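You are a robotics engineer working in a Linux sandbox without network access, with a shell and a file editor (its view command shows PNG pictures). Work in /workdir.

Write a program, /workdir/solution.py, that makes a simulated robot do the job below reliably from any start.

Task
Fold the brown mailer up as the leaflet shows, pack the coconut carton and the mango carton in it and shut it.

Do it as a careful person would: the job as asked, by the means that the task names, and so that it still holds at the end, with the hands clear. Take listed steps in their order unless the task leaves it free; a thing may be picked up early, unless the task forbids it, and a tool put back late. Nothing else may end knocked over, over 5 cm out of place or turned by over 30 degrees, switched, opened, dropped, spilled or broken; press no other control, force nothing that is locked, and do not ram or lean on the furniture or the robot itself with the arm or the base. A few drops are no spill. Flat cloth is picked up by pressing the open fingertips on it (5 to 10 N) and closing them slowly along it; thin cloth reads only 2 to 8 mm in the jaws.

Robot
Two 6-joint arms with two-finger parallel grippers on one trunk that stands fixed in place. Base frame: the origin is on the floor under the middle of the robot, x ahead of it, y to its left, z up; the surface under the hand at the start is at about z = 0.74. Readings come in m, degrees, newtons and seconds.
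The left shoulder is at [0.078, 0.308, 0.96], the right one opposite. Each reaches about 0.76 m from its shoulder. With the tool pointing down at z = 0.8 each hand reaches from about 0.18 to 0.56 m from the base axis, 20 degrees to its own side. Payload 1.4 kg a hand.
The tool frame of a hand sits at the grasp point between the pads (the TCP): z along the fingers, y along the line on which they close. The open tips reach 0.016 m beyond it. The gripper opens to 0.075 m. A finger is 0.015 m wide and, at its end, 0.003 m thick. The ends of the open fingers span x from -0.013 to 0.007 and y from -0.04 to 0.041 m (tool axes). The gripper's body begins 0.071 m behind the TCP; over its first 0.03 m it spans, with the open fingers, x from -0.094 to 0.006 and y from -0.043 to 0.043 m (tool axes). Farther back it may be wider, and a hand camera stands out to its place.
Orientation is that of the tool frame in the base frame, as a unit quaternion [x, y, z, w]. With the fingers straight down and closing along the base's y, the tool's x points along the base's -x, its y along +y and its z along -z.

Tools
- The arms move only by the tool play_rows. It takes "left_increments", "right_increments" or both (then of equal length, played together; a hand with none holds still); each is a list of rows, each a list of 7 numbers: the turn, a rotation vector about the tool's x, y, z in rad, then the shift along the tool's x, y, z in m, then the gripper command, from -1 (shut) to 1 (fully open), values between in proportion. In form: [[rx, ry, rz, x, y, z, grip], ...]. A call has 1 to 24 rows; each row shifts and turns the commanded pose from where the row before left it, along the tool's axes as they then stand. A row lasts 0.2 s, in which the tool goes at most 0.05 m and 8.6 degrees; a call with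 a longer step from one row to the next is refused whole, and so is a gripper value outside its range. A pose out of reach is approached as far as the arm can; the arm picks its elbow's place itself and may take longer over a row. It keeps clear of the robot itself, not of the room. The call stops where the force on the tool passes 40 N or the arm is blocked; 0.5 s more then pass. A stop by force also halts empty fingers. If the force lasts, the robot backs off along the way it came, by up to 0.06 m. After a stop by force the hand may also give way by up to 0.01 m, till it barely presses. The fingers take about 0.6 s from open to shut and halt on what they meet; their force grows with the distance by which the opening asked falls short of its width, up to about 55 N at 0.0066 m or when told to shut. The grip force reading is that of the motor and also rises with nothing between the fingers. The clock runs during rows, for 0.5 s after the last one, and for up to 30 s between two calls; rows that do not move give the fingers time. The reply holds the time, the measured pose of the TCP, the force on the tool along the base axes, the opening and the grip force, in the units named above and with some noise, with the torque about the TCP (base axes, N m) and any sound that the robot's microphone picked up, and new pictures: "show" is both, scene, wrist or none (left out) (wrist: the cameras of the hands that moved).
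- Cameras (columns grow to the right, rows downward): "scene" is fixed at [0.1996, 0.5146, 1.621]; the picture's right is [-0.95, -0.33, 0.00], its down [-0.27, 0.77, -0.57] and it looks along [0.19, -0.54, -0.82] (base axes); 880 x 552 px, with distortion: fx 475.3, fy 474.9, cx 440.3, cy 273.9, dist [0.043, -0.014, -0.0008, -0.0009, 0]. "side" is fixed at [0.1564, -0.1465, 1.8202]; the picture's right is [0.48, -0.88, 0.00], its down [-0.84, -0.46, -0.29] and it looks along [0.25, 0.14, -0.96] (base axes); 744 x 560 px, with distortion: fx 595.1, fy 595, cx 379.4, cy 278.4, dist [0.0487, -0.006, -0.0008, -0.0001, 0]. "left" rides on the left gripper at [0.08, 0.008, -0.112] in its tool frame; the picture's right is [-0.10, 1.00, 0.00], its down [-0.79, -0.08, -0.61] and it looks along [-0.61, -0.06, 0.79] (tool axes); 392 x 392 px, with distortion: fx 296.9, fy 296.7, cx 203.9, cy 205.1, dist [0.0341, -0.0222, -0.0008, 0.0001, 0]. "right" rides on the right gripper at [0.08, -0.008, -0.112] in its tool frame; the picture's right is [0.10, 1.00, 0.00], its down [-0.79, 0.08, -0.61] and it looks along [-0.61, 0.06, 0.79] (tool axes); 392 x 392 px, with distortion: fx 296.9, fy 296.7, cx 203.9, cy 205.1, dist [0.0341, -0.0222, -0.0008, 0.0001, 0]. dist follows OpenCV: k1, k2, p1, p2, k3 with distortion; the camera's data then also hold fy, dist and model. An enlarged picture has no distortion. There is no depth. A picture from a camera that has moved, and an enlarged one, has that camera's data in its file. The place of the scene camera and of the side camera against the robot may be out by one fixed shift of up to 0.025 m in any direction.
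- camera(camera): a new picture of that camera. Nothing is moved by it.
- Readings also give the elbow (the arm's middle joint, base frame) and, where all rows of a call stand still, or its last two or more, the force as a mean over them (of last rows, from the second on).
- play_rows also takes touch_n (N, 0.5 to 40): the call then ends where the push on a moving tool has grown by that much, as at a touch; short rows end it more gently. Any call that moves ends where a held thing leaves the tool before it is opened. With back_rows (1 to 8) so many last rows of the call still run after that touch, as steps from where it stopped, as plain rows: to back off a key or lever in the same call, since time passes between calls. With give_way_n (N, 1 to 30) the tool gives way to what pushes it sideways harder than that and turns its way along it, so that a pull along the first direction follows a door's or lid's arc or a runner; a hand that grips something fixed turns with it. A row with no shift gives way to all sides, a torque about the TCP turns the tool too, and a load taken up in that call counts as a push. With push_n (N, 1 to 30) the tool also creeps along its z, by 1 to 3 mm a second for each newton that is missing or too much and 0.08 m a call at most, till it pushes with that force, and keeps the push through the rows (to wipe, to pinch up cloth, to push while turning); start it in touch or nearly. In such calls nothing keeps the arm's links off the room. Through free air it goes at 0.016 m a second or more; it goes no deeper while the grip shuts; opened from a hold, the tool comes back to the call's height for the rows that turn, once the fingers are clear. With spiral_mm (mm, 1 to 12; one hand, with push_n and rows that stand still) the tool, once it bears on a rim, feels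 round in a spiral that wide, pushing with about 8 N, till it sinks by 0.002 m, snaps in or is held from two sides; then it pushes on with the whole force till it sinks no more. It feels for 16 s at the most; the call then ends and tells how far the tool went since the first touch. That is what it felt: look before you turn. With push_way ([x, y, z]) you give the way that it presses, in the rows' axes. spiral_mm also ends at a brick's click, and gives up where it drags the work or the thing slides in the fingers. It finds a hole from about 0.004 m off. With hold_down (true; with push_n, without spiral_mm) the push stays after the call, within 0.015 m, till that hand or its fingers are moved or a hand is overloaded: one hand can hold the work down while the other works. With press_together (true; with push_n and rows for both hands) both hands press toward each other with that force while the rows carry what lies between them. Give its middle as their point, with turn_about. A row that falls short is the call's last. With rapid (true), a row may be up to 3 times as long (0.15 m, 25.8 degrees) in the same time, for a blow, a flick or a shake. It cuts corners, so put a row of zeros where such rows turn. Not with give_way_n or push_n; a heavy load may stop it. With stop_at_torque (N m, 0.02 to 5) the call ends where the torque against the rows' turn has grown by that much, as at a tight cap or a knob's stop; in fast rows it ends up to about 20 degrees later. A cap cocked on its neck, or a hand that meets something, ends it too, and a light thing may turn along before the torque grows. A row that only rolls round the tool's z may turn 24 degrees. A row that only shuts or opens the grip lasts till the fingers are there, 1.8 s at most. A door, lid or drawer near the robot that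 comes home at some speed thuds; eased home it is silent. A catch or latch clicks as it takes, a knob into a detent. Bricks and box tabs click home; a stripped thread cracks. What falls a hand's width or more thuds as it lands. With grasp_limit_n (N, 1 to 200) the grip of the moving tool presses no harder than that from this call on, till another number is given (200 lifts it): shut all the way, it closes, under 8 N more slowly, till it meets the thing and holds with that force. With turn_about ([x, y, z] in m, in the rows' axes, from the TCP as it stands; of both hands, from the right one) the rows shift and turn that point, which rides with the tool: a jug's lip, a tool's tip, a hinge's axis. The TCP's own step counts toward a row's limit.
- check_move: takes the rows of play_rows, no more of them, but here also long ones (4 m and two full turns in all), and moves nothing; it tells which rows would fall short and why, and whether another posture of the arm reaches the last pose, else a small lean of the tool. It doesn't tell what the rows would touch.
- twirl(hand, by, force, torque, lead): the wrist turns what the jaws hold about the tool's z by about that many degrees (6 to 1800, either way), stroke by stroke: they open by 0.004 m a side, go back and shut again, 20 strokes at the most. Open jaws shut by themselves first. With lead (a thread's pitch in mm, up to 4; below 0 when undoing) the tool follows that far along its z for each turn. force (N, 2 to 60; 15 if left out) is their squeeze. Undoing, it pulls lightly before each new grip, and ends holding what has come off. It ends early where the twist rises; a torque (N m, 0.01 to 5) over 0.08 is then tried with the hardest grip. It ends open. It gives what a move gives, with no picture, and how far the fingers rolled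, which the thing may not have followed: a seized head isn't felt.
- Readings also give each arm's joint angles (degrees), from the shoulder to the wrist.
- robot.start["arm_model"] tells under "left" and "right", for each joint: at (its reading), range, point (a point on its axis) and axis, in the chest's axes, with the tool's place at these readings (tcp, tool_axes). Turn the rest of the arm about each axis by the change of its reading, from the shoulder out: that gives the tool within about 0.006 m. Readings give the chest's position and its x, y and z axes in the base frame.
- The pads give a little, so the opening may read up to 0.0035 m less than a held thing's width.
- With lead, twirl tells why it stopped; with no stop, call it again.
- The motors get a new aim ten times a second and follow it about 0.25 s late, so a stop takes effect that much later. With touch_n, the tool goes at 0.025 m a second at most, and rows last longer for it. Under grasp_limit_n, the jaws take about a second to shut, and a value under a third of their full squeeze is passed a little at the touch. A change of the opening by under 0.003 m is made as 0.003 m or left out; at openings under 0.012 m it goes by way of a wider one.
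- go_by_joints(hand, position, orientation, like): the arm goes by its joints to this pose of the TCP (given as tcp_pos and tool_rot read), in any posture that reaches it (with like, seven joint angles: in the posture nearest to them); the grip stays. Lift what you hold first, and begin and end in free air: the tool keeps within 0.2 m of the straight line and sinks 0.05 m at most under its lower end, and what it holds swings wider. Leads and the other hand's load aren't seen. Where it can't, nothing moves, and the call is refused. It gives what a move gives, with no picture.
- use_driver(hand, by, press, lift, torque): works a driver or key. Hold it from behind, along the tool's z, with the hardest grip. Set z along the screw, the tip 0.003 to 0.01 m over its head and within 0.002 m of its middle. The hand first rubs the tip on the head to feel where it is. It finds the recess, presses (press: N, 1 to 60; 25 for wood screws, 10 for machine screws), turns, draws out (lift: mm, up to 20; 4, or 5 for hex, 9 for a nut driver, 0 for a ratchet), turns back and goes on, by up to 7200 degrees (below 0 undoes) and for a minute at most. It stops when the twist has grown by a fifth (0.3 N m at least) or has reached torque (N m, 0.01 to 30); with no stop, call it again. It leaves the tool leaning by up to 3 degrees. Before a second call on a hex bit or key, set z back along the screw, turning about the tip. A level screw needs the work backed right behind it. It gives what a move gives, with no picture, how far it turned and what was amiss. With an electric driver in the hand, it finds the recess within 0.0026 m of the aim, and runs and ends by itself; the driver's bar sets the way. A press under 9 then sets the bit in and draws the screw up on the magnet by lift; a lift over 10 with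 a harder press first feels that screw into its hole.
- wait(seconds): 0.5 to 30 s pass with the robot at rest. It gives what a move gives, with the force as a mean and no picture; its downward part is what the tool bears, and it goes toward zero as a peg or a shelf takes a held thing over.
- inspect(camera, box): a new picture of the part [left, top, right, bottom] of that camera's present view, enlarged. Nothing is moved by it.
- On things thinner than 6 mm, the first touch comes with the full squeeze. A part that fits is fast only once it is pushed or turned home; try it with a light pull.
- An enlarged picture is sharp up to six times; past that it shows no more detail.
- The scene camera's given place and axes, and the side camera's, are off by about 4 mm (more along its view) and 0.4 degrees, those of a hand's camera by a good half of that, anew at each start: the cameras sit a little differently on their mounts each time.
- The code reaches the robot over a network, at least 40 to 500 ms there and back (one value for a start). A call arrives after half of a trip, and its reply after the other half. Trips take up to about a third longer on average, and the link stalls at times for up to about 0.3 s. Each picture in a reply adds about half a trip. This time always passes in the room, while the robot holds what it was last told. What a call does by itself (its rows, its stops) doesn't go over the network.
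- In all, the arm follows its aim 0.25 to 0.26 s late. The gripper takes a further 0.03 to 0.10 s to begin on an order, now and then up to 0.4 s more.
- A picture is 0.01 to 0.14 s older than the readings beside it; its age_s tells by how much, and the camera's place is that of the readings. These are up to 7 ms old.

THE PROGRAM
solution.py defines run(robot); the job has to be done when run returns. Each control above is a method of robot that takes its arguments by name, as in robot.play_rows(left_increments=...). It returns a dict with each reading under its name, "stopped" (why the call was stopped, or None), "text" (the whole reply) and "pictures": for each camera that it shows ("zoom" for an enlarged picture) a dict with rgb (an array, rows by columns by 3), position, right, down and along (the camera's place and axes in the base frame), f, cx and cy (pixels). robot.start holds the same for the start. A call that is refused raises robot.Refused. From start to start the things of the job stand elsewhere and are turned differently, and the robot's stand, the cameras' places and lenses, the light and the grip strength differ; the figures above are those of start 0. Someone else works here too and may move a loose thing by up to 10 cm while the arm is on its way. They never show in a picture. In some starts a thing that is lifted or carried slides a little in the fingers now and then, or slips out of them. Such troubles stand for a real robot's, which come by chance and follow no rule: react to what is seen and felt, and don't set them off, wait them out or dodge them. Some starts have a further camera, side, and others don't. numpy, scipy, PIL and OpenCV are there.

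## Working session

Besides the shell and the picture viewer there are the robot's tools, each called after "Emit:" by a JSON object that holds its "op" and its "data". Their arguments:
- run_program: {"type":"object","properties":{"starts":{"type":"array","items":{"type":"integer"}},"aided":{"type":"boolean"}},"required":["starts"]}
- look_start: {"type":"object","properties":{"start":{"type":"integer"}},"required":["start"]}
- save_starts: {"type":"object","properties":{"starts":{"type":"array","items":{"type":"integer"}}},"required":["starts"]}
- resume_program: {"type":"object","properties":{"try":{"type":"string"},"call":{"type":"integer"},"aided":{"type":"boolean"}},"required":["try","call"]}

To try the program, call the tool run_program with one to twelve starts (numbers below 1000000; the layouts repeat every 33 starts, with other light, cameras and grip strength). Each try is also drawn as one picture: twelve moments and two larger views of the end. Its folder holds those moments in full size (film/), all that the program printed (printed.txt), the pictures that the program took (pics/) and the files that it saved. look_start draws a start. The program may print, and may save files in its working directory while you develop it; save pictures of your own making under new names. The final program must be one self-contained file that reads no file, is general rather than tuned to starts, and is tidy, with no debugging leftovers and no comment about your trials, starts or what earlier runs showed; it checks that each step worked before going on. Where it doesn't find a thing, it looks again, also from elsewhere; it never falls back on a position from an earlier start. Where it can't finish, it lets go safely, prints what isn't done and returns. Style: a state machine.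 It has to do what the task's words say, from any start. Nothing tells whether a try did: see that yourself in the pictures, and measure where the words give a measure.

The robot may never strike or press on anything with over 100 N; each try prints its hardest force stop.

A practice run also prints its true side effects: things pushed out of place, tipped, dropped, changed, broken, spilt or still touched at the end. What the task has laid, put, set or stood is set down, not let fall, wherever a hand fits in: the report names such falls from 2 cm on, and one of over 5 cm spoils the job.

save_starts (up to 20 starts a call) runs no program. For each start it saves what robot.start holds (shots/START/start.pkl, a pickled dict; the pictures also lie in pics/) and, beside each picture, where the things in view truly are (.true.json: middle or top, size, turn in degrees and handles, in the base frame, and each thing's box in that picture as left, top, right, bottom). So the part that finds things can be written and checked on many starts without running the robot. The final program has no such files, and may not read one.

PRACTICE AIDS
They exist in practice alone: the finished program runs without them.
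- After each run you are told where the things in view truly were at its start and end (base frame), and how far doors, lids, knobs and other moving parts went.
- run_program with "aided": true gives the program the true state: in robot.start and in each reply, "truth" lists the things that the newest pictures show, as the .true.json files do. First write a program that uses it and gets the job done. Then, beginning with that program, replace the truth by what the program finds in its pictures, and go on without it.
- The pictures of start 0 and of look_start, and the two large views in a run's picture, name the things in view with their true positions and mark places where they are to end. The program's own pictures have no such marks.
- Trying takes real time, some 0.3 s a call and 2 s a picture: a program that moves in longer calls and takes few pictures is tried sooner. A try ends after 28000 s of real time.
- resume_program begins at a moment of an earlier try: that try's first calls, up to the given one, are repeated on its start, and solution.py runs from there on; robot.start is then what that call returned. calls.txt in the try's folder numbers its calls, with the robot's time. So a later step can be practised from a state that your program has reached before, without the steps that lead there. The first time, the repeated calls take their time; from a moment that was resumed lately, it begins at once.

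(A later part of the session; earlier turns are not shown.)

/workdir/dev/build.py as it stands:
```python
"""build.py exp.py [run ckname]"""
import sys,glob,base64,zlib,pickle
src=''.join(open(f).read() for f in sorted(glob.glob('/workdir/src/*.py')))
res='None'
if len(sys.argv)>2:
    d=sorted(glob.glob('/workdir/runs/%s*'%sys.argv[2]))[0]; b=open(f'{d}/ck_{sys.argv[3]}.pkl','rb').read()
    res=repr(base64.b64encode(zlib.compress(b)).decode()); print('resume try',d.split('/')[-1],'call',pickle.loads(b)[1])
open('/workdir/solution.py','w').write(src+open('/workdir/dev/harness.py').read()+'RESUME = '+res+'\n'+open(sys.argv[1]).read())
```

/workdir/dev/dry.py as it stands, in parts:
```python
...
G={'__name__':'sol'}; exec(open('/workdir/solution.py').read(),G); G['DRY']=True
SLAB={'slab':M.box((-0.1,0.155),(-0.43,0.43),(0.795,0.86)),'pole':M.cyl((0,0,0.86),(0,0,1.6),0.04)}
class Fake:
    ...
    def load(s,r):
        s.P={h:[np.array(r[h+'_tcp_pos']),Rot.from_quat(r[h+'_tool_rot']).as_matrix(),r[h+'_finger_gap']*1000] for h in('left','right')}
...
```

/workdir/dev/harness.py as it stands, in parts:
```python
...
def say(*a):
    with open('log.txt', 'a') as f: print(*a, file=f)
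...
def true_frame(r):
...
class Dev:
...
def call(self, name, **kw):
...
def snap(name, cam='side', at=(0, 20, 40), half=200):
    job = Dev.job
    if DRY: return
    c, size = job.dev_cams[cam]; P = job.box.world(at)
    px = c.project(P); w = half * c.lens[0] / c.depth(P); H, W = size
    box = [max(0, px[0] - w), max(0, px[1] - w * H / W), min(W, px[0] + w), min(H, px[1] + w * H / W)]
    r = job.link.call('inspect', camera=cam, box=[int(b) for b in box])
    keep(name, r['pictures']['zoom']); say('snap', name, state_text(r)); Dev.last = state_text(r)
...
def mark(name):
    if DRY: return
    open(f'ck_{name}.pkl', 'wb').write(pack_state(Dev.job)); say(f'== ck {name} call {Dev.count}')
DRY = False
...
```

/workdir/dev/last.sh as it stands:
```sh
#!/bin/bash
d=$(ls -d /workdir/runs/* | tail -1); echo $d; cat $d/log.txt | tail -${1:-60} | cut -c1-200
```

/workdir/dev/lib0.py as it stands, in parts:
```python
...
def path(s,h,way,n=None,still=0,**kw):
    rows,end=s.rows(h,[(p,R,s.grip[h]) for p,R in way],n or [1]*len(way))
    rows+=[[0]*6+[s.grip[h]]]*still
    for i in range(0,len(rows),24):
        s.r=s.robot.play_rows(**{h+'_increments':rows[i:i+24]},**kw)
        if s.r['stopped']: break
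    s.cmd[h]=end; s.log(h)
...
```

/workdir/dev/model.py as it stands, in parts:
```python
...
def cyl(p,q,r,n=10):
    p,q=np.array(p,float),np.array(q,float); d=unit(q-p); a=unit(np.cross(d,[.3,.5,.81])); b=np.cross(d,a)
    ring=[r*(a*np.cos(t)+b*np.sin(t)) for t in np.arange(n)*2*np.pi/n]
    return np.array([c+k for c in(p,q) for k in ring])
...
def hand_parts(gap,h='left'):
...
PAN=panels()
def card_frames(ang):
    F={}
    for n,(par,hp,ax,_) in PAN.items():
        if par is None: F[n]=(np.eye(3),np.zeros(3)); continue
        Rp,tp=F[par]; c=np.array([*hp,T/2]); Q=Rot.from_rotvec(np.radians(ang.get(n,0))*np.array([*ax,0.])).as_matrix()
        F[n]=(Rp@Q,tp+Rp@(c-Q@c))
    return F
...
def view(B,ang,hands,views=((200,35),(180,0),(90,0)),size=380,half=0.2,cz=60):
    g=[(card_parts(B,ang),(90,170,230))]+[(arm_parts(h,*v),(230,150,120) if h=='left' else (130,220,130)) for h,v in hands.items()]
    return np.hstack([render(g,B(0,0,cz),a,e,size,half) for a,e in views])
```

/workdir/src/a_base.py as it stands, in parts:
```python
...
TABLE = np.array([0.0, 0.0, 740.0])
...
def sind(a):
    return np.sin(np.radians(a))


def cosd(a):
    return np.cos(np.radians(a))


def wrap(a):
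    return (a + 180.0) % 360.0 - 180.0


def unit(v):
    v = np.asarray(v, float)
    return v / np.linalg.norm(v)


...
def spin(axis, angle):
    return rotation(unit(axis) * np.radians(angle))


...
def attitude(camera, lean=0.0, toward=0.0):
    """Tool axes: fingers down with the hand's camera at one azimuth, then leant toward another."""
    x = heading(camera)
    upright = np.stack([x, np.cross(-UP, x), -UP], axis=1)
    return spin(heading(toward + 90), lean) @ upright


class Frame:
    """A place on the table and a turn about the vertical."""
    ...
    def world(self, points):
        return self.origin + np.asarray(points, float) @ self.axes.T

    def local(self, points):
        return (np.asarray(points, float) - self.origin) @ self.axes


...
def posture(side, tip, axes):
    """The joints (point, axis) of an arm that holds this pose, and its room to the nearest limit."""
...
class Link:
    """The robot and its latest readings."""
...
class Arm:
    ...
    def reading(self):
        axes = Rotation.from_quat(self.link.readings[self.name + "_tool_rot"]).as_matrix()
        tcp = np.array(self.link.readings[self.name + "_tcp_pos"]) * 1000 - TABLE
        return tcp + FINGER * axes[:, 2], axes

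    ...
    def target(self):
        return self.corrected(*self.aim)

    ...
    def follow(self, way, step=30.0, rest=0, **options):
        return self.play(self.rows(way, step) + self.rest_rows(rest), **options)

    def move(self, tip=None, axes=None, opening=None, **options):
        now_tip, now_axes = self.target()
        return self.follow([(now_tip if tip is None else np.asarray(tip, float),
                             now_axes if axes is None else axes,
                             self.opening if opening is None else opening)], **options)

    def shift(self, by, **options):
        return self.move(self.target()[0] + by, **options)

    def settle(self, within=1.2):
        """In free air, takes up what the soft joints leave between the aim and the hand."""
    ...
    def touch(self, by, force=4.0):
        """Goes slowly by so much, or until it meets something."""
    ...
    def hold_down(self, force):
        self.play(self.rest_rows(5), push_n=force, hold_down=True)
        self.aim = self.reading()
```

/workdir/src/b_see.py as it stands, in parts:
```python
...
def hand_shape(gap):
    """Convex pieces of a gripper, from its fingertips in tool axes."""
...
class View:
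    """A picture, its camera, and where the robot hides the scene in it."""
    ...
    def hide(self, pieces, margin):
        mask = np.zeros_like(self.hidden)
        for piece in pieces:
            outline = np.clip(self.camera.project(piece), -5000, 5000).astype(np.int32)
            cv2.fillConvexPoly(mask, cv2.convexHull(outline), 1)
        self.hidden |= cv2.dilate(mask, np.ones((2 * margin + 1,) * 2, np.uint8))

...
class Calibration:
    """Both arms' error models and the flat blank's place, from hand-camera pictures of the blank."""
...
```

```bash
cd /workdir; sed -i "s/M.box((-0.1,0.155),(-0.43,0.43),(0.795,0.86))/M.box((-0.1,0.165),(-0.44,0.44),(0.81,0.872))/" dev/dry.py
cat > dev/geo.py <<'E'
"""fast offline clearance in the mailer's frame (mm), right-hand convention"""
import sys; sys.path.insert(0,'/workdir/dev')
import numpy as np, cv2, functools
import model as M
from scipy.spatial import ConvexHull
from matplotlib_free import *
exec(open('/workdir/src/a_base.py').read())
np.set_printoptions(precision=1,suppress=True,linewidth=170)
def _pts(o,step=5):
    o=np.array(o,float); P=[a+(b-a)*t for a,b in zip(o,np.roll(o,-1,0)) for t in np.arange(0,1,3/np.linalg.norm(b-a))]
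    g=np.mgrid[o[:,0].min():o[:,0].max():step+2,o[:,1].min():o[:,1].max():step+2].reshape(2,-1).T
    P+=[p for p in g if cv2.pointPolygonTest(o.astype(np.float32),tuple(p),False)>0]
    return np.c_[np.array(P),np.full(len(P),1.3)]
PP={n:_pts(v[3]) for n,v in M.PAN.items()}
def cloud(ang,names):
    F=M.card_frames(ang); return np.vstack([PP[n]@F[n][0].T+F[n][1] for n in names])
@functools.lru_cache(None)
def hand(gap):
    P={k:v*1000-[0,0,16] for k,v in M.hand_parts(gap,'right').items()}
    P['j5']=M.cyl((-44,0,-182),(-44,0,-225),34)
    E=[np.unique(ConvexHull(v).equations.round(4),axis=0) for v in P.values()]; n=max(map(len,E))
    return list(P),np.array([np.vstack([e]+[e[:1]]*(n-len(e))) for e in E]),list(P.values())
def clear(tip,axes,gap,C,skip=0,who=False):
    names,E,_=hand(gap); Q=(C-tip)@axes
    if skip: Q=Q[Q[:,2]<-skip]
    Q=Q[(Q[:,2]<30)&(np.abs(Q[:,1])<80+gap/2)&(np.abs(Q[:,0])<135)]
    if not len(Q): return (30,'') if who else 30
    d=(E[...,:3]@Q.T+E[...,3:]).max(1).min(1)-1.3
    return (min(d.min(),30),names[d.argmin()]) if who else min(d.min(),30)
def low(tip,axes,gap):
    n,_,V=hand(gap); return min((v@axes[2]).min() for k,v in zip(n,V) if k[-2:]!='_0')+tip[2]
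def hcloud(tip,axes,gap):
    return _hc(gap)@axes.T+tip
@functools.lru_cache(None)
def _hc(gap):
    P=[]
    for v in hand(gap)[2]:
        for s in ConvexHull(v).simplices:
            a,b,c=v[s]; n=int(max(np.linalg.norm(a-b),np.linalg.norm(a-c),np.linalg.norm(b-c))/9)+1
            P+=[a+(b-a)*i/n+(c-a)*j/n for i in range(n+1) for j in range(n+1-i)]
    P=np.array(P); return P[np.unique((P/5).round(),axis=0,return_index=True)[1]]
def room(tip,axes,x,side=1,y=0,yaw=-90):
    B=Frame(x,y,yaw); return posture(side,B.world(tip),B.axes@axes)[1]
def show(ang,hands,x=400,views=((200,30),(180,0),(90,0)),fn='/tmp/a.png',half=.2,yaw=-90):
    B=Frame(x,0,yaw); H={}
    for h,(tip,axes,gap) in hands.items():
        R=B.axes@axes; H[h]=((B.world(tip)+TABLE-16*R[:,2])/1000,R,gap)
    im=M.view(M.Frame([x/1000,0],yaw),ang,H,views,half=half)
    if fn: cv2.imwrite(fn,im)
    return im
def mirror(u,v,z,cam,lean=0,to=0): return np.array([-u,v,z],float),attitude(180-cam,lean,180-to)
E
sed -i '/matplotlib_free/d' dev/geo.py
cat > /tmp/s.py <<'E'
import sys; sys.path.insert(0,'/workdir/dev')
from geo import *
for th in (15,30,45,60,75,90,110,130,145):
    C=cloud({'back':th},['lid','wR','tuck']); W=cloud({'back':th},['back'])
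    r=50; n=np.array([0,sind(th),-cosd(th)]); tip=np.array([80,56.5+r*cosd(th),1.3+r*sind(th)])+4.5*n
    res=[]
    for lean in range(20,86,8):
      for to in range(-30,91,15):
        for cam in range(150,420,15):
            A=attitude(cam,lean,to)
            lo=low(tip,A,0)
            if lo<5: continue
            rm=min(room(tip,A,370),room(tip,A,430))
            if rm<4: continue
            c=clear(tip,A,0,C)
            if c>3: res.append((round(min(c,lo,rm)),lean,to,cam,round(float(-A[:,2]@n),2)))
    res.sort(reverse=True)
    print(th,len(res),'in:',[r for r in res if r[4]<-0.15][:3],'mid:',[r for r in res if abs(r[4])<=0.15][:3],'out:',[r for r in res if r[4]>0.15][:3])
E
time python /tmp/s.py
```

```text
15 121 in: [(9, 52, -30, 375, -0.7), (9, 44, -30, 375, -0.78), (8, 60, -30, 390, -0.6)] mid: [] out: []
30 90 in: [(9, 68, -30, 390, -0.56), (9, 60, -30, 375, -0.65), (8, 68, -15, 405, -0.44)] mid: [] out: []
45 52 in: [(9, 68, -30, 390, -0.59), (8, 76, -15, 405, -0.35), (8, 68, -15, 405, -0.43)] mid: [] out: []
60 25 in: [(8, 76, -30, 240, -0.54), (7, 76, -15, 405, -0.34), (7, 76, -15, 255, -0.34)] mid: [(5, 76, 0, 270, -0.12)] out: []
75 22 in: [(8, 84, -15, 270, -0.28), (8, 84, -15, 255, -0.28), (7, 76, -15, 255, -0.31)] mid: [(6, 84, 0, 285, -0.03), (6, 84, 0, 270, -0.03), (6, 76, 0, 270, -0.06)] out: []
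90 14 in: [(8, 84, -15, 270, -0.26), (7, 84, -15, 255, -0.26), (6, 76, -15, 255, -0.25)] mid: [(6, 84, 0, 285, -0.0), (6, 84, 0, 270, -0.0), (5, 76, 0, 300, -0.0)] out: []
110 58 in: [(7, 84, -15, 270, -0.21), (5, 84, -15, 255, -0.21)] mid: [(7, 76, 0, 300, 0.08), (6, 84, 0, 285, 0.04), (6, 76, 0, 285, 0.08)] out: [(8, 68, 15, 330, 0.35), (8, 68, 15, 315, 0.35), (8, 52, 30, 165, 0.58)]
130 237 in: [] mid: [(3, 68, -15, 240, 0.06)] out: [(9, 60, 15, 345, 0.49), (9, 52, 30, 165, 0.7), (9, 44, 30, 345, 0.73)]
145 371 in: [] mid: [(4, 76, -15, 255, 0.05), (3, 76, -15, 270, 0.05)] out: [(9, 52, 30, 360, 0.73), (9, 52, 15, 360, 0.62), (9, 52, 15, 345, 0.62)]
real	0m4.097s
user	0m4.009s
sys	0m0.145s
```

```bash
cd /workdir; cat > /tmp/s.py <<'E'
import sys; sys.path.insert(0,'/workdir/dev')
from geo import *
for th in (35,45,55,70,90):
    C=cloud({'back':th},['lid','wR','tuck'])
    r=52; n=np.array([0,sind(th),-cosd(th)]); tip=np.array([75,56.5+r*cosd(th),1.3+r*sind(th)])+4.5*n
    cand=[]
    for lean in range(28,86,6):
      for to in range(0,91,10):
        for cam in range(150,420,15):
            A=attitude(cam,lean,to)
            lo=low(tip,A,0)
            if lo<4 or -A[:,2]@n<-0.05: continue
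            c=clear(tip,A,0,C)
            if c>-12: cand.append((c,lo,lean,to,cam,A))
    for yaw,y in((-90,0),(-105,0),(-120,0),(-135,0),(-150,0),(-90,80),(-120,60)):
        res=[]
        for c,lo,lean,to,cam,A in cand:
            rm=min(room(tip,A,370,1,y,yaw),room(tip,A,430,1,y,yaw))
            if rm>4: res.append((round(c),round(lo),round(rm),lean,to,cam))
        res.sort(key=lambda r:-min(r[0],8)-0.1*min(r[1],15)-.1*min(r[2],15))
        print(th,yaw,y,len(res),res[:3])
E
time python /tmp/s.py
```

```text
35 -90 0 0 []
35 -105 0 0 []
35 -120 0 0 []
35 -135 0 0 []
35 -150 0 0 []
35 -90 80 0 []
35 -120 60 0 []
45 -90 0 0 []
45 -105 0 0 []
45 -120 0 1 [(-11, 9, 12, 76, 30, 300)]
45 -135 0 11 [(-6, 9, 12, 76, 50, 330), (-7, 18, 7, 70, 60, 330), (-8, 12, 19, 46, 70, 270)]
45 -150 0 23 [(1, 9, 14, 76, 70, 345), (-2, 9, 12, 76, 60, 330), (-3, 9, 12, 76, 60, 345)]
45 -90 80 0 []
45 -120 60 2 [(-10, 9, 12, 76, 40, 315), (-11, 9, 14, 76, 30, 300)]
55 -90 0 0 []
55 -105 0 15 [(2, 6, 9, 82, 10, 285), (-1, 6, 6, 82, 20, 300), (-4, 15, 14, 76, 10, 285)]
55 -120 0 53 [(2, 6, 8, 82, 10, 285), (-1, 6, 11, 82, 20, 300), (-1, 7, 6, 82, 30, 300)]
55 -135 0 118 [(5, 6, 7, 82, 50, 330), (3, 8, 12, 76, 50, 315), (2, 15, 12, 76, 50, 330)]
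55 -150 0 159 [(5, 15, 14, 76, 70, 345), (5, 16, 12, 76, 60, 345), (6, 6, 5, 82, 70, 345)]
55 -90 80 2 [(2, 6, 6, 82, 10, 285), (-7, 16, 4, 76, 10, 300)]
55 -120 60 52 [(2, 6, 6, 82, 40, 315), (-1, 6, 17, 82, 20, 300), (-2, 15, 12, 76, 40, 315)]
70 -90 0 11 [(5, 14, 8, 82, 0, 270), (4, 14, 8, 82, 0, 285), (-4, 9, 7, 58, 10, 240)]
70 -105 0 89 [(5, 14, 18, 82, 0, 270), (5, 14, 9, 82, 10, 285), (5, 14, 6, 82, 20, 300)]
70 -120 0 213 [(6, 14, 6, 82, 30, 315), (5, 23, 13, 76, 40, 315), (5, 24, 13, 76, 40, 330)]
70 -135 0 342 [(6, 32, 15, 70, 60, 345), (7, 14, 6, 82, 50, 330), (6, 23, 12, 76, 50, 330)]
70 -150 0 374 [(7, 23, 13, 76, 70, 345), (7, 14, 12, 82, 50, 330), (7, 14, 8, 82, 70, 345)]
70 -90 80 20 [(5, 14, 14, 82, 0, 270), (5, 14, 7, 82, 10, 285), (4, 14, 14, 82, 0, 285)]
70 -120 60 205 [(6, 14, 11, 82, 30, 315), (6, 14, 6, 82, 40, 315), (5, 14, 15, 82, 20, 300)]
90 -90 0 146 [(5, 19, 8, 82, 0, 285), (4, 19, 8, 82, 0, 270), (3, 28, 7, 76, 10, 300)]
90 -105 0 351 [(6, 21, 12, 76, 20, 315), (6, 15, 10, 82, 10, 300), (6, 29, 9, 70, 30, 330)]
90 -120 0 528 [(7, 28, 13, 76, 40, 330), (7, 14, 13, 76, 30, 330), (7, 48, 9, 64, 50, 345)]
90 -135 0 647 [(7, 48, 24, 64, 50, 345), (7, 46, 25, 64, 60, 345), (7, 36, 18, 70, 50, 345)]
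90 -150 0 628 [(7, 55, 17, 52, 90, 360), (7, 48, 29, 64, 50, 345), (7, 46, 25, 64, 60, 345)]
90 -90 80 122 [(6, 15, 8, 82, 10, 300), (5, 19, 15, 82, 0, 285), (5, 18, 7, 82, 10, 285)]
90 -120 60 490 [(7, 48, 15, 64, 50, 345), (7, 14, 17, 76, 30, 330), (7, 28, 12, 76, 40, 330)]
real	0m4.858s
user	0m4.961s
sys	0m0.053s
```

```bash
cd /workdir; cat > src/c_fold.py <<'E'


# ---------------------------------------------------------------- the mailer's creases

HINGE_Z = CARD / 2
WALL_V, WALL = 56.5, 63.5           # creases of the front and back wall; their height
EAR_U, EAR = 89.5, 53.0             # creases of the ears; their length
SIDE_U, SIDE = 93.2, 63.1           # creases of the outer side walls; their height
RIM, INNER = 6.7, 62.0              # width of a side wall's top; height of the inner wall
RIGHT, BACK = np.eye(3)[:2]


class Crease:
    """A fold line: a point on it, the way its flap lies at 0 degrees, and the way it rises."""

    def __init__(self, point, out, rise):
        self.point, self.out, self.rise = (np.array(each, float) for each in (point, out, rise))

    def along(self, angle):
        return self.out * cosd(angle) + self.rise * sind(angle)

    def at(self, radius, angle, behind=0.0):
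        """A point so far out on the flap, and so far behind its middle plane."""
        return self.point + radius * self.along(angle) - behind * self.along(angle + 90)


def arc(first, last, step=8.0):
    return np.linspace(first, last, int(abs(last - first) / step) + 2)


class Hand:
    """An arm in the mailer's frame, mirrored so that u grows toward that arm's own side."""

    def __init__(self, arm, box):
        self.arm, self.box = arm, box
        self.mirror = np.array([arm.side, 1.0, 1.0])

    def vector(self, direction):
        return self.box.axes @ (self.mirror * direction)

    def pose(self, point, axes, opening=0.0, finger=None):
        """The pose with the fingertips at a point; with finger, only the one on that side."""
        x, z = self.vector(axes[:, 0]), self.vector(axes[:, 2])
        y = np.cross(z, x)
        tip = self.box.world(self.mirror * point)
        if finger is not None:
            tip = tip - y * np.sign(y @ self.vector(finger)) * opening / 2
        return tip, np.stack([x, y, z], axis=1), opening

    def place(self, finger=None):
        """Where the fingertips are; with finger, only the one on that side."""
        tip, axes = self.arm.pose()
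        if finger is not None:
            tip = tip + axes[:, 1] * np.sign(axes[:, 1] @ self.vector(finger)) * self.arm.gap() / 2
        return self.mirror * self.box.local(tip)

    def go(self, point, axes, opening=0.0, finger=None, **options):
        return self.arm.follow([self.pose(point, axes, opening, finger)], **options)

    def come_down(self, point, axes, opening=0.0, finger=None, over=95.0):
        """Goes over a point and sinks to it exactly."""
        self.arm.follow([self.pose([*point[:2], max(over, point[2])], axes, opening, finger)], step=40)
        self.go(point, axes, opening, finger, step=20, rest=1)
        self.arm.settle()

    def rise(self, to=100.0):
        self.arm.shift(UP * max(0.0, to - self.place()[2]))

    def press(self, u, v, axes, force=14.0):
        """Holds the mailer's floor down with the closed fingertips."""
        self.come_down([u, v, 12], axes)
        self.arm.touch(-25 * UP)
        self.arm.hold_down(force)

    def peel(self, crease, length, axes, opening, on_table=True):
        """Sets one finger's pad against a flap's edge; returns the way that lifts it by friction."""
        start = crease.at(length + 7, 0, -6 if on_table else 10)
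        self.come_down(start, axes, opening, crease.out)
        if on_table:
            self.arm.touch(-20 * UP, 3.0)
        behind = (crease.point - self.place(crease.out)) @ crease.rise
        return [self.pose(crease.at(radius, angle, behind), axes, opening, crease.out)
                for radius, angle in ((length - 17, 0), (length - 16, 10), (length - 15, 20), (length - 15, 30),
                                      (length - 15, 42), (length - 16, 54), (length - 18, 66), (length - 20, 78))]
E
cat > src/d_job.py <<'E'


# ---------------------------------------------------------------- the job

class Job:
    def __init__(self, robot):
        self.link = Link(robot)
        self.arms = [Arm(self.link, "left"), Arm(self.link, "right")]
        self.box = None

    def hands(self, side=1):
        """The hand of that side, and the other."""
        left, right = (Hand(arm, self.box) for arm in self.arms)
        return (right, left) if side > 0 else (left, right)

    def park(self, arm):
        tip = arm.target()[0]
        arm.move([*tip[:2], max(tip[2], 150)])
        arm.move([300, -400 * arm.side, 200], attitude(180), step=45)

    def wrist_view(self, arm):
        picture = self.link.call("camera", camera=arm.name)["pictures"][arm.name]
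        view = View(picture)
        tip, axes = arm.reading()
        view.hide(tip + hand_shape(arm.gap()) @ axes.T, 9)
        return view

    def calibrate(self, doubt=20.0):
        calibration = Calibration(self.arms, self.box, doubt)
        for side in (-1, 1):
            for u, v, z, camera, lean, toward in (
                    (110, 0, 130, 270, 0, 0), (30, -110, 70, 0, 12, 270), (40, -10, 70, 0, 15, 270),
                    (100, -50, 60, 0, 45, 0), (130, 85, 60, 270, 12, 0), (90, 30, 70, 270, 40, 275),
                    (215, 0, 60, 270, 12, 0), (130, 0, 80, 270, 60, 345), (80, 0, 70, 270, 25, 270),
                    (20, 30, 80, 315, 0, 0)):
                hand = self.hands(side)[0]
                hand.go([u, v, z], attitude(camera, lean, toward), OPEN, rest=2)
                calibration.add(hand.arm, self.wrist_view(hand.arm))
                self.box = calibration.frame
            self.park(hand.arm)

    def raise_front_wall(self, over=146):
        hand, holder = self.hands(1)
        holder.press(25, 42, attitude(315, 8, 90))
        crease = Crease([30, -WALL_V, HINGE_Z], -BACK, UP)
        way = hand.peel(crease, WALL, attitude(0, 12, 270), 34)
        hand.arm.follow(way[:1], step=5)
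        hand.arm.follow(way[1:], step=5)
        axes = attitude(0, 18, 270)
        stroke = [hand.pose(crease.at(44, angle, 2), axes, 34, crease.out) for angle in arc(85, over)]
        hand.arm.follow(stroke, step=8, rest=12)
        hand.arm.follow(stroke[::-1] + [hand.pose(crease.at(48, 72, 2), axes, 40, crease.out)], step=8)
        hand.rise()
E
cat > /tmp/e.py <<'E'
def experiment(job):
    if not DRY:
        job.box = true_frame(job.link.readings)
        Dev.quiet = True
        for arm in job.arms: job.park(arm)
        _add = Calibration.add
        def add(self, arm, view):
            ok = _add(self, arm, view)
            if not ok: say('calibration picture failed')
            return ok
        Calibration.add = add
        job.calibrate(0.3); Dev.quiet = False
        say([a.model[:15].round(3).tolist() for a in job.arms]); mark('cal')
    else: job.calibrate = None
    job.raise_front_wall()
    snap('front'); mark('front')
E
python dev/build.py /tmp/e.py; python dev/dry.py 370; python dev/dry.py 430
cat > /tmp/e2.py <<'E'
def experiment(job):
    job.wrist_view=lambda arm: None
    Calibration.add=lambda s,a,v: 0
    for arm in job.arms: job.park(arm)
    job.calibrate()
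E
python dev/build.py /tmp/e2.py; python dev/dry.py 370; python dev/dry.py 430; python dev/build.py /tmp/e.py
```

```text
call 1 ['l'] {'ROOM': (-3, array([37., 70., 25., 91., 85.,  8.]))}
call 2 ['l'] {'ROOM': (2, array([37., 69., 32., 86., 85.,  8.]))}
call 5 ['r'] {'HANDS': (0, ('fore', 'j5'))}
call 6 ['r'] {'HANDS': (0, ('fore', 'j5'))}
call 8 ['r'] {'TABLE': (4, 'f+1_1')}
call 9 ['r'] {'HANDS': (0, ('fore', 'j5'))}
call 10 ['r'] {'HANDS': (0, ('fore', 'j5'))}
call 11 ['r'] {'HANDS': (0, ('fore', 'j45'))}
call 12 ['r'] {'HANDS': (0, ('fore', 'j45'))}
calls 12 time 29
call 1 ['l'] {'ROOM': (-46, array([33., 77., 14., 96., 86., 12.]))}
call 2 ['l'] {'ROOM': (-42, array([33., 79., 14., 94., 86., 12.]))}
call 3 ['l'] {'ROOM': (-33, array([33., 86., 14., 87., 86., 12.]))}
call 4 ['l'] {'ROOM': (-33, array([33., 87., 14., 86., 86., 12.]))}
call 5 ['r'] {'HANDS': (0, ('fore', 'j5'))}
call 6 ['r'] {'HANDS': (0, ('fore', 'j5'))}
call 7 ['r'] {'HANDS': (0, ('fore', 'j5'))}
call 8 ['r'] {'HANDS': (0, ('fore', 'j5')), 'TABLE': (4, 'f+1_1')}
call 9 ['r'] {'HANDS': (0, ('fore', 'j5'))}
call 10 ['r'] {'HANDS': (0, ('fore', 'j45'))}
call 11 ['r'] {'HANDS': (0, ('fore', 'j45'))}
call 12 ['r'] {'HANDS': (0, ('fore', 'j5'))}
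calls 12 time 29
calls 28 time 70
call 14 ['l'] {'ROOM': (-8, array([36., 77., 14., 89., 90.,  9.]))}
call 15 ['l'] {'ROOM': (-28, array([36., 70., 14., 96., 90.,  9.]))}
call 16 ['l'] {'ROOM': (-5, array([33., 63., 24., 93., 90.,  8.]))}
call 26 ['r'] {'ROOM': (-8, array([36., 77., 14., 89., 90., -9.]))}
call 27 ['r'] {'ROOM': (-28, array([36., 70., 14., 96., 90., -9.]))}
call 28 ['r'] {'ROOM': (-5, array([33., 63., 24., 93., 90., -8.]))}
calls 28 time 70
```

```bash
cd /workdir; cat >> dev/geo.py <<'E'
from scipy.spatial import cKDTree
def _tube(p,q,r):
    d=unit(q-p); a=unit(np.cross(d,[.3,.5,.81])); b=np.cross(d,a); t=np.arange(16)*np.pi/8
    ring=r*(np.outer(np.cos(t),a)+np.outer(np.sin(t),b)); s=np.linspace(0,1,int(np.linalg.norm(q-p)/14)+2)
    return np.vstack([((p+s[:,None]*(q-p))[:,None]+ring).reshape(-1,3),p+ring*.5,q+ring*.5])
def acloud(side,tip,axes,gap,x=365,y=0):
    """whole arm as points in the mailer's frame (unmirrored), and joint room"""
    B=Frame(x,y,-90); J,rm=posture(side,B.world(tip),B.axes@axes)
    E,K,W=J[2][0],J[3][0],J[4][0]; l=J[3][1]; a5=J[4][1]
    P=np.vstack([_tube(E,K,36),_tube(K-36*l,K+36*l,36),_tube(W+30*a5,W+100*a5,32),_tube(K,W+60*a5,30)])
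    return np.vstack([B.local(P),hcloud(tip,axes,round(gap))]),rm
def find_holder(work,cards,us,vs,cams,leans=((0,0),),gap=0,x=365,top=8,z=2.6):
    """work: right-hand poses (tip,axes,gap); cards: point clouds. Holder is the left hand (own-side u)."""
    T=cKDTree(np.vstack([acloud(1,*w,x)[0] for w in work])); C=np.vstack(cards); res=[]
    for u in us:
      for v in vs:
        for cam in cams:
          for lean,to in leans:
            tip,A=mirror(u,v,z,cam,lean,to); P,rm=acloud(-1,tip,A,gap,x)
            if rm<0: continue
            c=clear(tip,A,gap,C[C[:,2]>6]); 
            if c<0: continue
            d=T.query(P,distance_upper_bound=40)[0].min()
            res.append((round(min(d,40)),round(c),round(rm),u,v,cam,lean,to))
    res.sort(key=lambda r:-min(r[0]-6,r[1],r[2]*1.5,14)+0.03*r[6]+0.02*r[3])
    for r in res[:top]: print('hands %d card %d room %d | u %d v %d cam %d lean %d to %d'%r)
exec(open('/workdir/src/c_fold.py').read().replace('CARD / 2','1.3'))
def fpose(point,axes,gap,finger):
    y=axes[:,1]; return np.array(point)-y*np.sign(y@finger)*gap/2,axes,gap
E
cat > /tmp/s.py <<'E'
import sys; sys.path.insert(0,'/workdir/dev')
from geo import *
for u,out in((35,20),(50,15),(50,25)):
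    cr=Crease([u,-WALL_V,1.3],-BACK,UP); A=spin(RIGHT,13)@attitude(0,out,0)
    work=[fpose(cr.at(r,a,0),A,34,cr.out) for r,a in((70,0),(60,40),(48,80),(44,115),(44,148))]
    print(u,out,[round(acloud(1,*w)[1]) for w in work])
    cards=[cloud({'front':a},['front','feL','feR']) for a in(60,90,120,150)]
    find_holder(work,cards,(10,25,40,55,70),(25,35,45),range(180,391,30),((0,0),(10,0),(10,45),(10,320)),top=5)
E
python /tmp/s.py
```

```text
35 20 [37, 42, 49, 53, 56]
hands 20 card 30 room 34 | u 55 v 35 cam 270 lean 10 to 45
hands 23 card 30 room 46 | u 55 v 45 cam 270 lean 10 to 0
hands 20 card 22 room 39 | u 70 v 25 cam 270 lean 10 to 45
hands 20 card 29 room 50 | u 70 v 35 cam 270 lean 10 to 0
hands 29 card 30 room 37 | u 70 v 35 cam 270 lean 10 to 45
50 15 [38, 44, 50, 55, 57]
hands 26 card 30 room 34 | u 55 v 35 cam 270 lean 10 to 45
hands 22 card 30 room 46 | u 55 v 45 cam 270 lean 10 to 0
hands 26 card 30 room 30 | u 55 v 45 cam 270 lean 10 to 45
hands 22 card 30 room 39 | u 70 v 45 cam 270 lean 0 to 0
hands 22 card 19 room 52 | u 70 v 25 cam 270 lean 10 to 0
50 25 [29, 35, 42, 47, 50]
hands 27 card 30 room 35 | u 55 v 45 cam 270 lean 0 to 0
hands 21 card 22 room 35 | u 40 v 25 cam 270 lean 10 to 45
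hands 29 card 30 room 31 | u 40 v 35 cam 270 lean 10 to 45
hands 27 card 30 room 43 | u 40 v 45 cam 270 lean 10 to 0
hands 29 card 30 room 26 | u 40 v 45 cam 270 lean 10 to 45
```

```bash
cd /workdir; python - <<'E'
import re
s=open('src/d_job.py').read()
s=s.replace("holder.press(25, 42, attitude(315, 8, 90))","holder.press(50, 35, attitude(270))")
s=s.replace("Crease([30, -WALL_V","Crease([45, -WALL_V").replace("attitude(0, 12, 270), 34)","spin(RIGHT, 13) @ attitude(0, 24, 0), 34)").replace("axes = attitude(0, 18, 270)","axes = spin(RIGHT, 16) @ attitude(0, 24, 0)")
open('src/d_job.py','w').write(s)
E
python dev/build.py /tmp/e.py; python dev/dry.py 365;python dev/dry.py 347; python - <<'E'
import json,glob
for i in range(33):
    for f in glob.glob(f'/workdir/shots/{i}/pics/*side.true.json')[:1]:
        t=json.load(open(f)); t=t if isinstance(t,list) else t['things'] if 'things' in t else list(t.values())[0]
        d={x['name']:x for x in t}
        f=lambda n:('%4d %4d %4d'%(d[n]['centre'][0]*1000,d[n]['centre'][1]*1000,d[n]['yaw']) if n in d else '      --      ')
        print(i,f('brown mailer'),'|',f('coconut carton'),'|',f('mango carton'),end='\n' if i%2 else '     ')
E
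```

```text
calls 12 time 28
call 6 ['r'] {'SLAB': (0, ('body', 'slab'))}
call 8 ['r'] {'SLAB': (0, ('body', 'slab'))}
calls 12 time 28
0  341  -45 -112 |  597  165  138 |  528 -393   57     1  445   12  143 |  406  289  102 |  489 -342 -140
2  420  -23  -24 |  627  269   39 |  465 -419  118     3  466  -97 -122 |  612  204 -109 |  536 -446  -73
4  372  -56  -99 |  434  340   78 |  527 -287  -40     5  437    8 -115 |  349  301  -11 |  415 -290 -163
6  478  199   95 |  647  502  132 |  552 -139  -28     7  460   78 -126 |  615  327 -119 |  648 -316 -136
8  417 -148  -76 |  386  182  148 |  521 -411 -142     9  408  -22 -123 |  403  294   42 |  476 -396   65
10  449   77 -128 |  611  347  160 |  689 -197   47     11  304   26  -53 |  354  368  -52 |  318 -323 -117
12  410  107 -118 |  473  440  -79 |  486 -258 -156     13  358   45 -161 |  395  316  -37 |  389 -369   75
14  429   65  -57 |  427  411  165 |  641 -186   29     15  457   -8  -36 |  318  358   64 |  378 -278   22
16  381  -52  122 |  450  292 -111 |  532 -333  126     17  500   99 -138 |  509  397 -109 |  509 -285  100
18  315   -5  -61 |  444  351  -17 |  330 -445  -62     19  546  188  150 |  398  433 -154 |  638 -178  101
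20  413   69  -86 |  592  334 -135 |  618 -177  -88     21  450  111 -179 |  434  392   65 |  397 -295 -126
22  429 -141  -90 |  544  231 -156 |  567 -379 -150     23  399  -23 -154 |  286  298  -48 |  293 -361 -118
24  435 -103 -103 |  568  305  -93 |  524 -441 -131     25  442  -74   70 |  413  221   62 |  452 -395  154
26  353  -34  -70 |  593  159  150 |  605 -284  143     27  391   14 -106 |  404  347  -43 |  472 -351  148
28  379    0  139 |  505  393 -143 |  468 -224   41     29  543  105   43 |  610  518   11 |  597  -94 -158
30  491   62   98 |  545  341 -139 |  483 -339  -59     31  518 -111  113 |  409  196    2 |  509 -380 -157
32  347   -7  -97 |  411  362 -127 |  432 -413  156     
```

```bash
cd /workdir; python - <<'E'
s=open('src/d_job.py').read()
s+='''
    def drag(self, arm, spot, camera, frames, force=8.0):
        """Slides the flat blank through the frames with two fingertips pressed on a spot of it."""
        def pose(frame, z):
            return frame.world([*spot, z]), frame.axes @ attitude(camera), OPEN

        arm.follow([pose(frames[0], 110), pose(frames[0], 14)], rest=1)
        arm.settle(2.0)
        arm.touch(-25 * UP)
        z = arm.target()[0][2]
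        arm.follow([pose(frames[0], z)] * 4 + [pose(frame, z) for frame in frames[1:]], step=10, rest=2, push_n=force)
        arm.aim = arm.reading()
        arm.shift(100 * UP)
'''
open('src/d_job.py','w').write(s)
E
cat > /tmp/e.py <<'E'
def between(a,b,n):
    return [Frame(a.x+(b.x-a.x)*t,a.y+(b.y-a.y)*t,a.yaw+wrap(b.yaw-a.yaw)*t) for t in np.linspace(0,1,n)]
def experiment(job):
    job.box = true_frame(job.link.readings)
    Dev.quiet = True
    for arm in job.arms: job.park(arm)
    Dev.quiet = False
    a=job.box
    job.drag(job.arms[0],(-20,0),270,between(a,Frame(a.x,a.y,a.yaw-30),6)); snap('a')
    a=job.box=true_frame(job.link.readings)
    job.drag(job.arms[0],(-125,0),0,between(a,Frame(365,0,-90),8)); snap('b')
    a=job.box=true_frame(job.link.readings)
    job.drag(job.arms[0],(-125,0),180,between(a,Frame(365,0,-90),8)); snap('c')
    job.box=true_frame(job.link.readings)
    Dev.quiet = True
    job.park(job.arms[0])
    _add = Calibration.add
    def add(self, arm, view):
        ok = _add(self, arm, view)
        if not ok: say('calibration picture failed')
        return ok
    Calibration.add = add
    job.calibrate(0.3); Dev.quiet = False
    say([a.model[:15].round(3).tolist() for a in job.arms]); mark('cal')
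    job.raise_front_wall()
    snap('front'); mark('front')
E
sed -i 's/(-125,0),0,between/(-125,0),180,between/' /tmp/e.py; python dev/build.py /tmp/e.py
```

```text
(no output)
```

Emit:
{"op": "run_program", "data": {"starts": [32], "aided": true}}

```text
start 32: the program ran to its end; ended at 169 s after 91 calls; force stops 0; side effects: mailer is still touched; picture: runs/014_start32/film.png
truly, at the start (base frame, m): brown mailer middle [0.347, -0.007, 0.741], turned -97.0 degrees; coconut carton middle [0.411, 0.362, 0.75], turned -127.0 degrees; brown mailer inside top [0.351, -0.007, 0.743], turned -97.0 degrees; mango carton middle [0.432, -0.413, 0.75], turned 156.0 degrees; brown mailer left inner wall middle [0.369, 0.186, 0.741], turned to 0.0 degrees (shut 90.0, open 0.0); brown mailer left wall top middle [0.365, 0.152, 0.741], turned to 0.0 degrees (shut 90.0, open 0.0); brown mailer right inner wall middle [0.325, -0.2, 0.741], turned to 0.0 degrees (shut 90.0, open 0.0); brown mailer right wall top middle [0.329, -0.166, 0.741], turned to 0.0 degrees (shut 90.0, open 0.0); brown mailer left outer wall middle [0.361, 0.117, 0.741], turned to -0.0 degrees (shut 90.0, open 0.0); brown mailer right outer wall middle [0.333, -0.131, 0.741], turned to -0.0 degrees (shut 90.0, open 0.0); brown mailer right back ear middle [0.42, -0.131, 0.741], turned to 0.0 degrees (shut 90.0, open 0.0); brown mailer left front ear middle [0.274, 0.117, 0.741], turned to -0.0 degrees (shut 90.0, open 0.0); brown mailer left back ear middle [0.446, 0.097, 0.741], turned to 0.0 degrees (shut 90.0, open 0.0); brown mailer right front ear middle [0.248, -0.111, 0.741], turned to -0.0 degrees (shut 90.0, open 0.0); brown mailer right lid wing middle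 [0.509, -0.131, 0.741], turned to 0.0 degrees (shut 90.0, open 0.0); brown mailer back wall middle [0.435, -0.017, 0.741], turned to -0.0 degrees (shut 90.0, open 0.0)
truly, at the end (base frame, m): brown mailer middle [0.354, 0.0, 0.741], turned -96.0 degrees; coconut carton middle [0.411, 0.362, 0.75], turned -127.0 degrees; brown mailer inside top [0.358, -0.001, 0.743], turned -96.0 degrees; mango carton middle [0.432, -0.413, 0.75], turned 156.0 degrees; brown mailer back wall middle [0.441, -0.01, 0.741], turned to 0.0 degrees (shut 90.0, open 0.0); brown mailer left outer wall middle [0.367, 0.124, 0.741], turned to 0.0 degrees (shut 90.0, open 0.0); brown mailer left back ear middle [0.452, 0.104, 0.742], turned to 0.0 degrees (shut 90.0, open 0.0); brown mailer left wall top middle [0.371, 0.159, 0.742], turned to 0.1 degrees (shut 90.0, open 0.0); brown mailer front wall middle [0.266, 0.009, 0.742], turned to 0.0 degrees (shut 90.0, open 0.0); brown mailer right front ear middle [0.255, -0.105, 0.742], turned to 0.0 degrees (shut 90.0, open 0.0); brown mailer left front ear middle [0.28, 0.124, 0.742], turned to 0.0 degrees (shut 90.0, open 0.0); brown mailer left inner wall middle [0.375, 0.193, 0.742], turned to -0.0 degrees (shut 90.0, open 0.0); brown mailer right outer wall middle [0.34, -0.125, 0.742], turned to -0.0 degrees (shut 90.0, open 0.0); brown mailer lid middle [0.527, -0.02, 0.741], turned to -0.0 degrees (shut 90.0, open 0.0); brown mailer left lid wing middle [0.539, 0.085, 0.742], turned to 0.0 degrees (shut 90.0, open 0.0); brown mailer right wall top middle [0.336, -0.159, 0.742], turned to -0.0 degrees (shut 90.0, open 0.0)
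truly, parts that move: brown mailer left inner wall turns from 90 (shut) to 0 (open) degrees: 0 at the start, 0 to 0 on the way, -0 at the end; brown mailer left wall top turns from 90 (shut) to 0 (open) degrees: 0 at the start, 0 to 0.1 on the way, 0.1 at the end; brown mailer right inner wall turns from 90 (shut) to 0 (open) degrees: 0 at the start, 0 to 0 on the way, -0 at the end; brown mailer right wall top turns from 90 (shut) to 0 (open) degrees: 0 at the start, 0 to 0 on the way, -0 at the end; brown mailer left outer wall turns from 90 (shut) to 0 (open) degrees: -0 at the start, -0 to -0 on the way, 0 at the end; brown mailer right outer wall turns from 90 (shut) to 0 (open) degrees: -0 at the start, -0 to -0 on the way, -0 at the end; brown mailer right back ear turns from 90 (shut) to 0 (open) degrees: 0 at the start, 0 to 0 on the way, 0 at the end; brown mailer left front ear turns from 90 (shut) to 0 (open) degrees: -0 at the start, -0 to -0 on the way, 0 at the end
```

```bash
cd /workdir; dev/last.sh
```

```text
/workdir/runs/014_start32
#5 10s l tip -19 -1 16 |e 1 -1 2 |F -0 0 2 |g 75  [347 -7 1 -97/0] 
#7 13s l tip -20 -1 6 |e -0 -1 17 |F -0 -1 1 |g 75 STOP  
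#8 16s l tip -15 14 4 |e 3 4 -2 |F -0 0 10 |g 75  
#9 18s l tip -13 15 94 |e 2 0 -10 |F -0 1 0 |g 75  
snap a [347 -7 1 -97/0] 
#11 22s l tip -128 -2 12 |e -3 -2 -2 |F -0 -1 0 |g 75  
#15 28s l tip -126 1 5 |e -1 1 16 |F 1 -2 1 |g 75 STOP  
#16 31s l tip -129 6 4 |e 4 4 -2 |F 2 -4 6 |g 75  [353 -2 2 -96/0] 
#17 33s l tip -130 8 96 |e -1 1 -8 |F -0 -1 -1 |g 75  
snap b [353 -2 2 -96/0] 
#19 35s l tip -126 -4 11 |e -1 -4 -3 |F 0 0 1 |g 75  
#23 41s l tip -128 -2 5 |e -3 -2 16 |F -1 -2 1 |g 75 STOP  [353 -2 1 -96/0] 
#24 44s l tip -127 -1 3 |e 1 1 -2 |F 2 -4 9 |g 75  [354 -1 2 -96/0] 
#25 46s l tip -127 2 98 |e -0 3 -5 |F 0 1 -1 |g 75  [354 0 2 -96/0] 
snap c [354 0 2 -96/0] 
[[-0.009, 0.011, 0.011, 0.035, 0.004, 0.049, 0.0, -0.001, 0.009, 0.011, 12.185, 1.276, 0.075, 0.004, -0.02], [0.002, 0.01, 0.008, 0.058, -0.017, 0.016, 0.0, 0.001, 0.011, 0.021, 16.289, 0.821, -1.452,
== ck cal call 72
#73 133s l tip -52 36 90 |e -2 1 -5 |F -0 -2 0 |g 0  
#74 135s l tip -55 33 8 |e -5 -2 -4 |F -0 -1 1 |g 0  
#78 140s l tip -51 34 4 |e -1 -1 17 |F 1 4 4 |g 0 STOP  [354 0 1 -96/0] 
#79 142s l tip -51 33 2 |e -1 -2 -2 |F -2 -1 16 |g 0  
#80 146s r tip 51 -111 95 |e 6 -0 -4 |F 2 -1 -0 |g 34  
#81 148s r tip 57 -108 5 |e 12 3 -6 |F 7 -2 18 |g 34  
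#85 152s r tip 44 -109 11 |e -1 2 20 |F -1 1 -0 |g 34  
#86 155s r tip 43 -85 32 |e -2 1 20 |F -0 -1 -2 |g 34  
#87 159s r tip 44 -43 71 |e -1 1 23 |F 2 -1 -0 |g 34  
#88 164s r tip 46 -6 54 |e 1 -1 22 |F 2 -1 1 |g 34  
#89 167s r tip 41 -55 73 |e -4 -1 22 |F -1 0 -1 |g 40  
snap front [354 0 1 -96/0] 
== ck front call 91
```

```bash
cd /workdir; cut -c1-75 runs/014_start32/full.txt | sed -n '5,26p;50,64p'
```

```text
#5 10s l tip -19 -1 16 |e 1 -1 2 |F -0 0 2 |g 75  [347 -7 1 -97/0] 
#6 12s l tip -19 -1 14 |e 2 -2 1 |F 0 1 1 |g 75  [347 -7 1 -97/0] 
#7 13s l tip -20 -1 6 |e -0 -1 17 |F -0 -1 1 |g 75 STOP  [347 -7 1 -97/0] 
#8 16s l tip -15 14 4 |e 3 4 -2 |F -0 0 10 |g 75  [347 -7 1 -97/0] 
#9 18s l tip -13 15 94 |e 2 0 -10 |F -0 1 0 |g 75  [347 -7 1 -97/0] 
#11 22s l tip -128 -2 12 |e -3 -2 -2 |F -0 -1 0 |g 75  [347 -7 1 -97/0] 
#12 24s l tip -126 -1 12 |e -3 -2 -4 |F 1 -0 0 |g 75  [347 -7 1 -97/0] 
#13 25s l tip -127 -1 12 |e -2 -2 -4 |F 2 2 -0 |g 75  [347 -7 1 -97/0] 
#14 26s l tip -125 2 13 |e -1 2 -3 |F 1 2 -1 |g 75  [347 -7 1 -97/0] 
#15 28s l tip -126 1 5 |e -1 1 16 |F 1 -2 1 |g 75 STOP  [347 -7 1 -97/0] 
#16 31s l tip -129 6 4 |e 4 4 -2 |F 2 -4 6 |g 75  [353 -2 2 -96/0] 
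#17 33s l tip -130 8 96 |e -1 1 -8 |F -0 -1 -1 |g 75  [353 -2 2 -96/0] 
#19 35s l tip -126 -4 11 |e -1 -4 -3 |F 0 0 1 |g 75  [353 -2 2 -96/0] 
#20 37s l tip -124 3 13 |e 1 -0 -3 |F -0 -2 1 |g 75  [353 -2 2 -96/0] 
#21 38s l tip -126 -2 13 |e -0 1 -1 |F 2 3 -2 |g 75  [353 -2 2 -96/0] 
#22 39s l tip -125 0 14 |e -1 -1 -1 |F -0 -1 -1 |g 75  [353 -2 2 -96/0] 
#23 41s l tip -128 -2 5 |e -3 -2 16 |F -1 -2 1 |g 75 STOP  [353 -2 1 -96/0]
#24 44s l tip -127 -1 3 |e 1 1 -2 |F 2 -4 9 |g 75  [354 -1 2 -96/0] 
#25 46s l tip -127 2 98 |e -0 3 -5 |F 0 1 -1 |g 75  [354 0 2 -96/0] 
#27 48s l tip -123 2 144 |e 2 4 -6 |F 0 -0 -1 |g 75  [354 0 2 -96/0] 
#28 51s l tip -396 -103 199 |e -4 -4 -1 |F 1 -2 -1 |g 75  [354 0 2 -96/0] 
#29 55s l tip -109 -1 126 |e 1 -1 -4 |F -1 -3 -1 |g 75  [354 0 2 -96/0] 
#73 133s l tip -52 36 90 |e -2 1 -5 |F -0 -2 0 |g 0  [354 0 2 -96/0] 
#74 135s l tip -55 33 8 |e -5 -2 -4 |F -0 -1 1 |g 0  [354 0 2 -96/0] 
#75 136s l tip -53 33 8 |e -7 -3 -7 |F -0 0 -0 |g 0  [354 0 2 -96/0] 
#76 137s l tip -48 40 14 |e -1 3 -1 |F -2 -3 1 |g 0  [354 0 2 -96/0] 
#77 139s l tip -52 33 10 |e -0 1 -0 |F 2 3 -1 |g 0  [354 0 2 -96/0] 
#78 140s l tip -51 34 4 |e -1 -1 17 |F 1 4 4 |g 0 STOP  [354 0 1 -96/0] 
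#79 142s l tip -51 33 2 |e -1 -2 -2 |F -2 -1 16 |g 0  [354 0 1 -96/0] 
#80 146s r tip 51 -111 95 |e 6 -0 -4 |F 2 -1 -0 |g 34  [354 0 1 -96/0] 
#81 148s r tip 57 -108 5 |e 12 3 -6 |F 7 -2 18 |g 34  [354 0 1 -96/0] 
#82 149s r tip 42 -107 10 |e 6 6 -5 |F 0 -0 2 |g 34  [354 0 1 -96/0] 
#83 150s r tip 42 -107 11 |e -6 6 -1 |F -2 1 -1 |g 34  [354 0 1 -96/0] 
#84 152s r tip 44 -108 11 |e -3 5 0 |F -1 1 -2 |g 34  [354 0 1 -96/0] 
#85 152s r tip 44 -109 11 |e -1 2 20 |F -1 1 -0 |g 34  [354 0 1 -96/0] 
#86 155s r tip 43 -85 32 |e -2 1 20 |F -0 -1 -2 |g 34  [354 0 1 -96/0] 
#87 159s r tip 44 -43 71 |e -1 1 23 |F 2 -1 -0 |g 34  [354 0 1 -96/0] 
```

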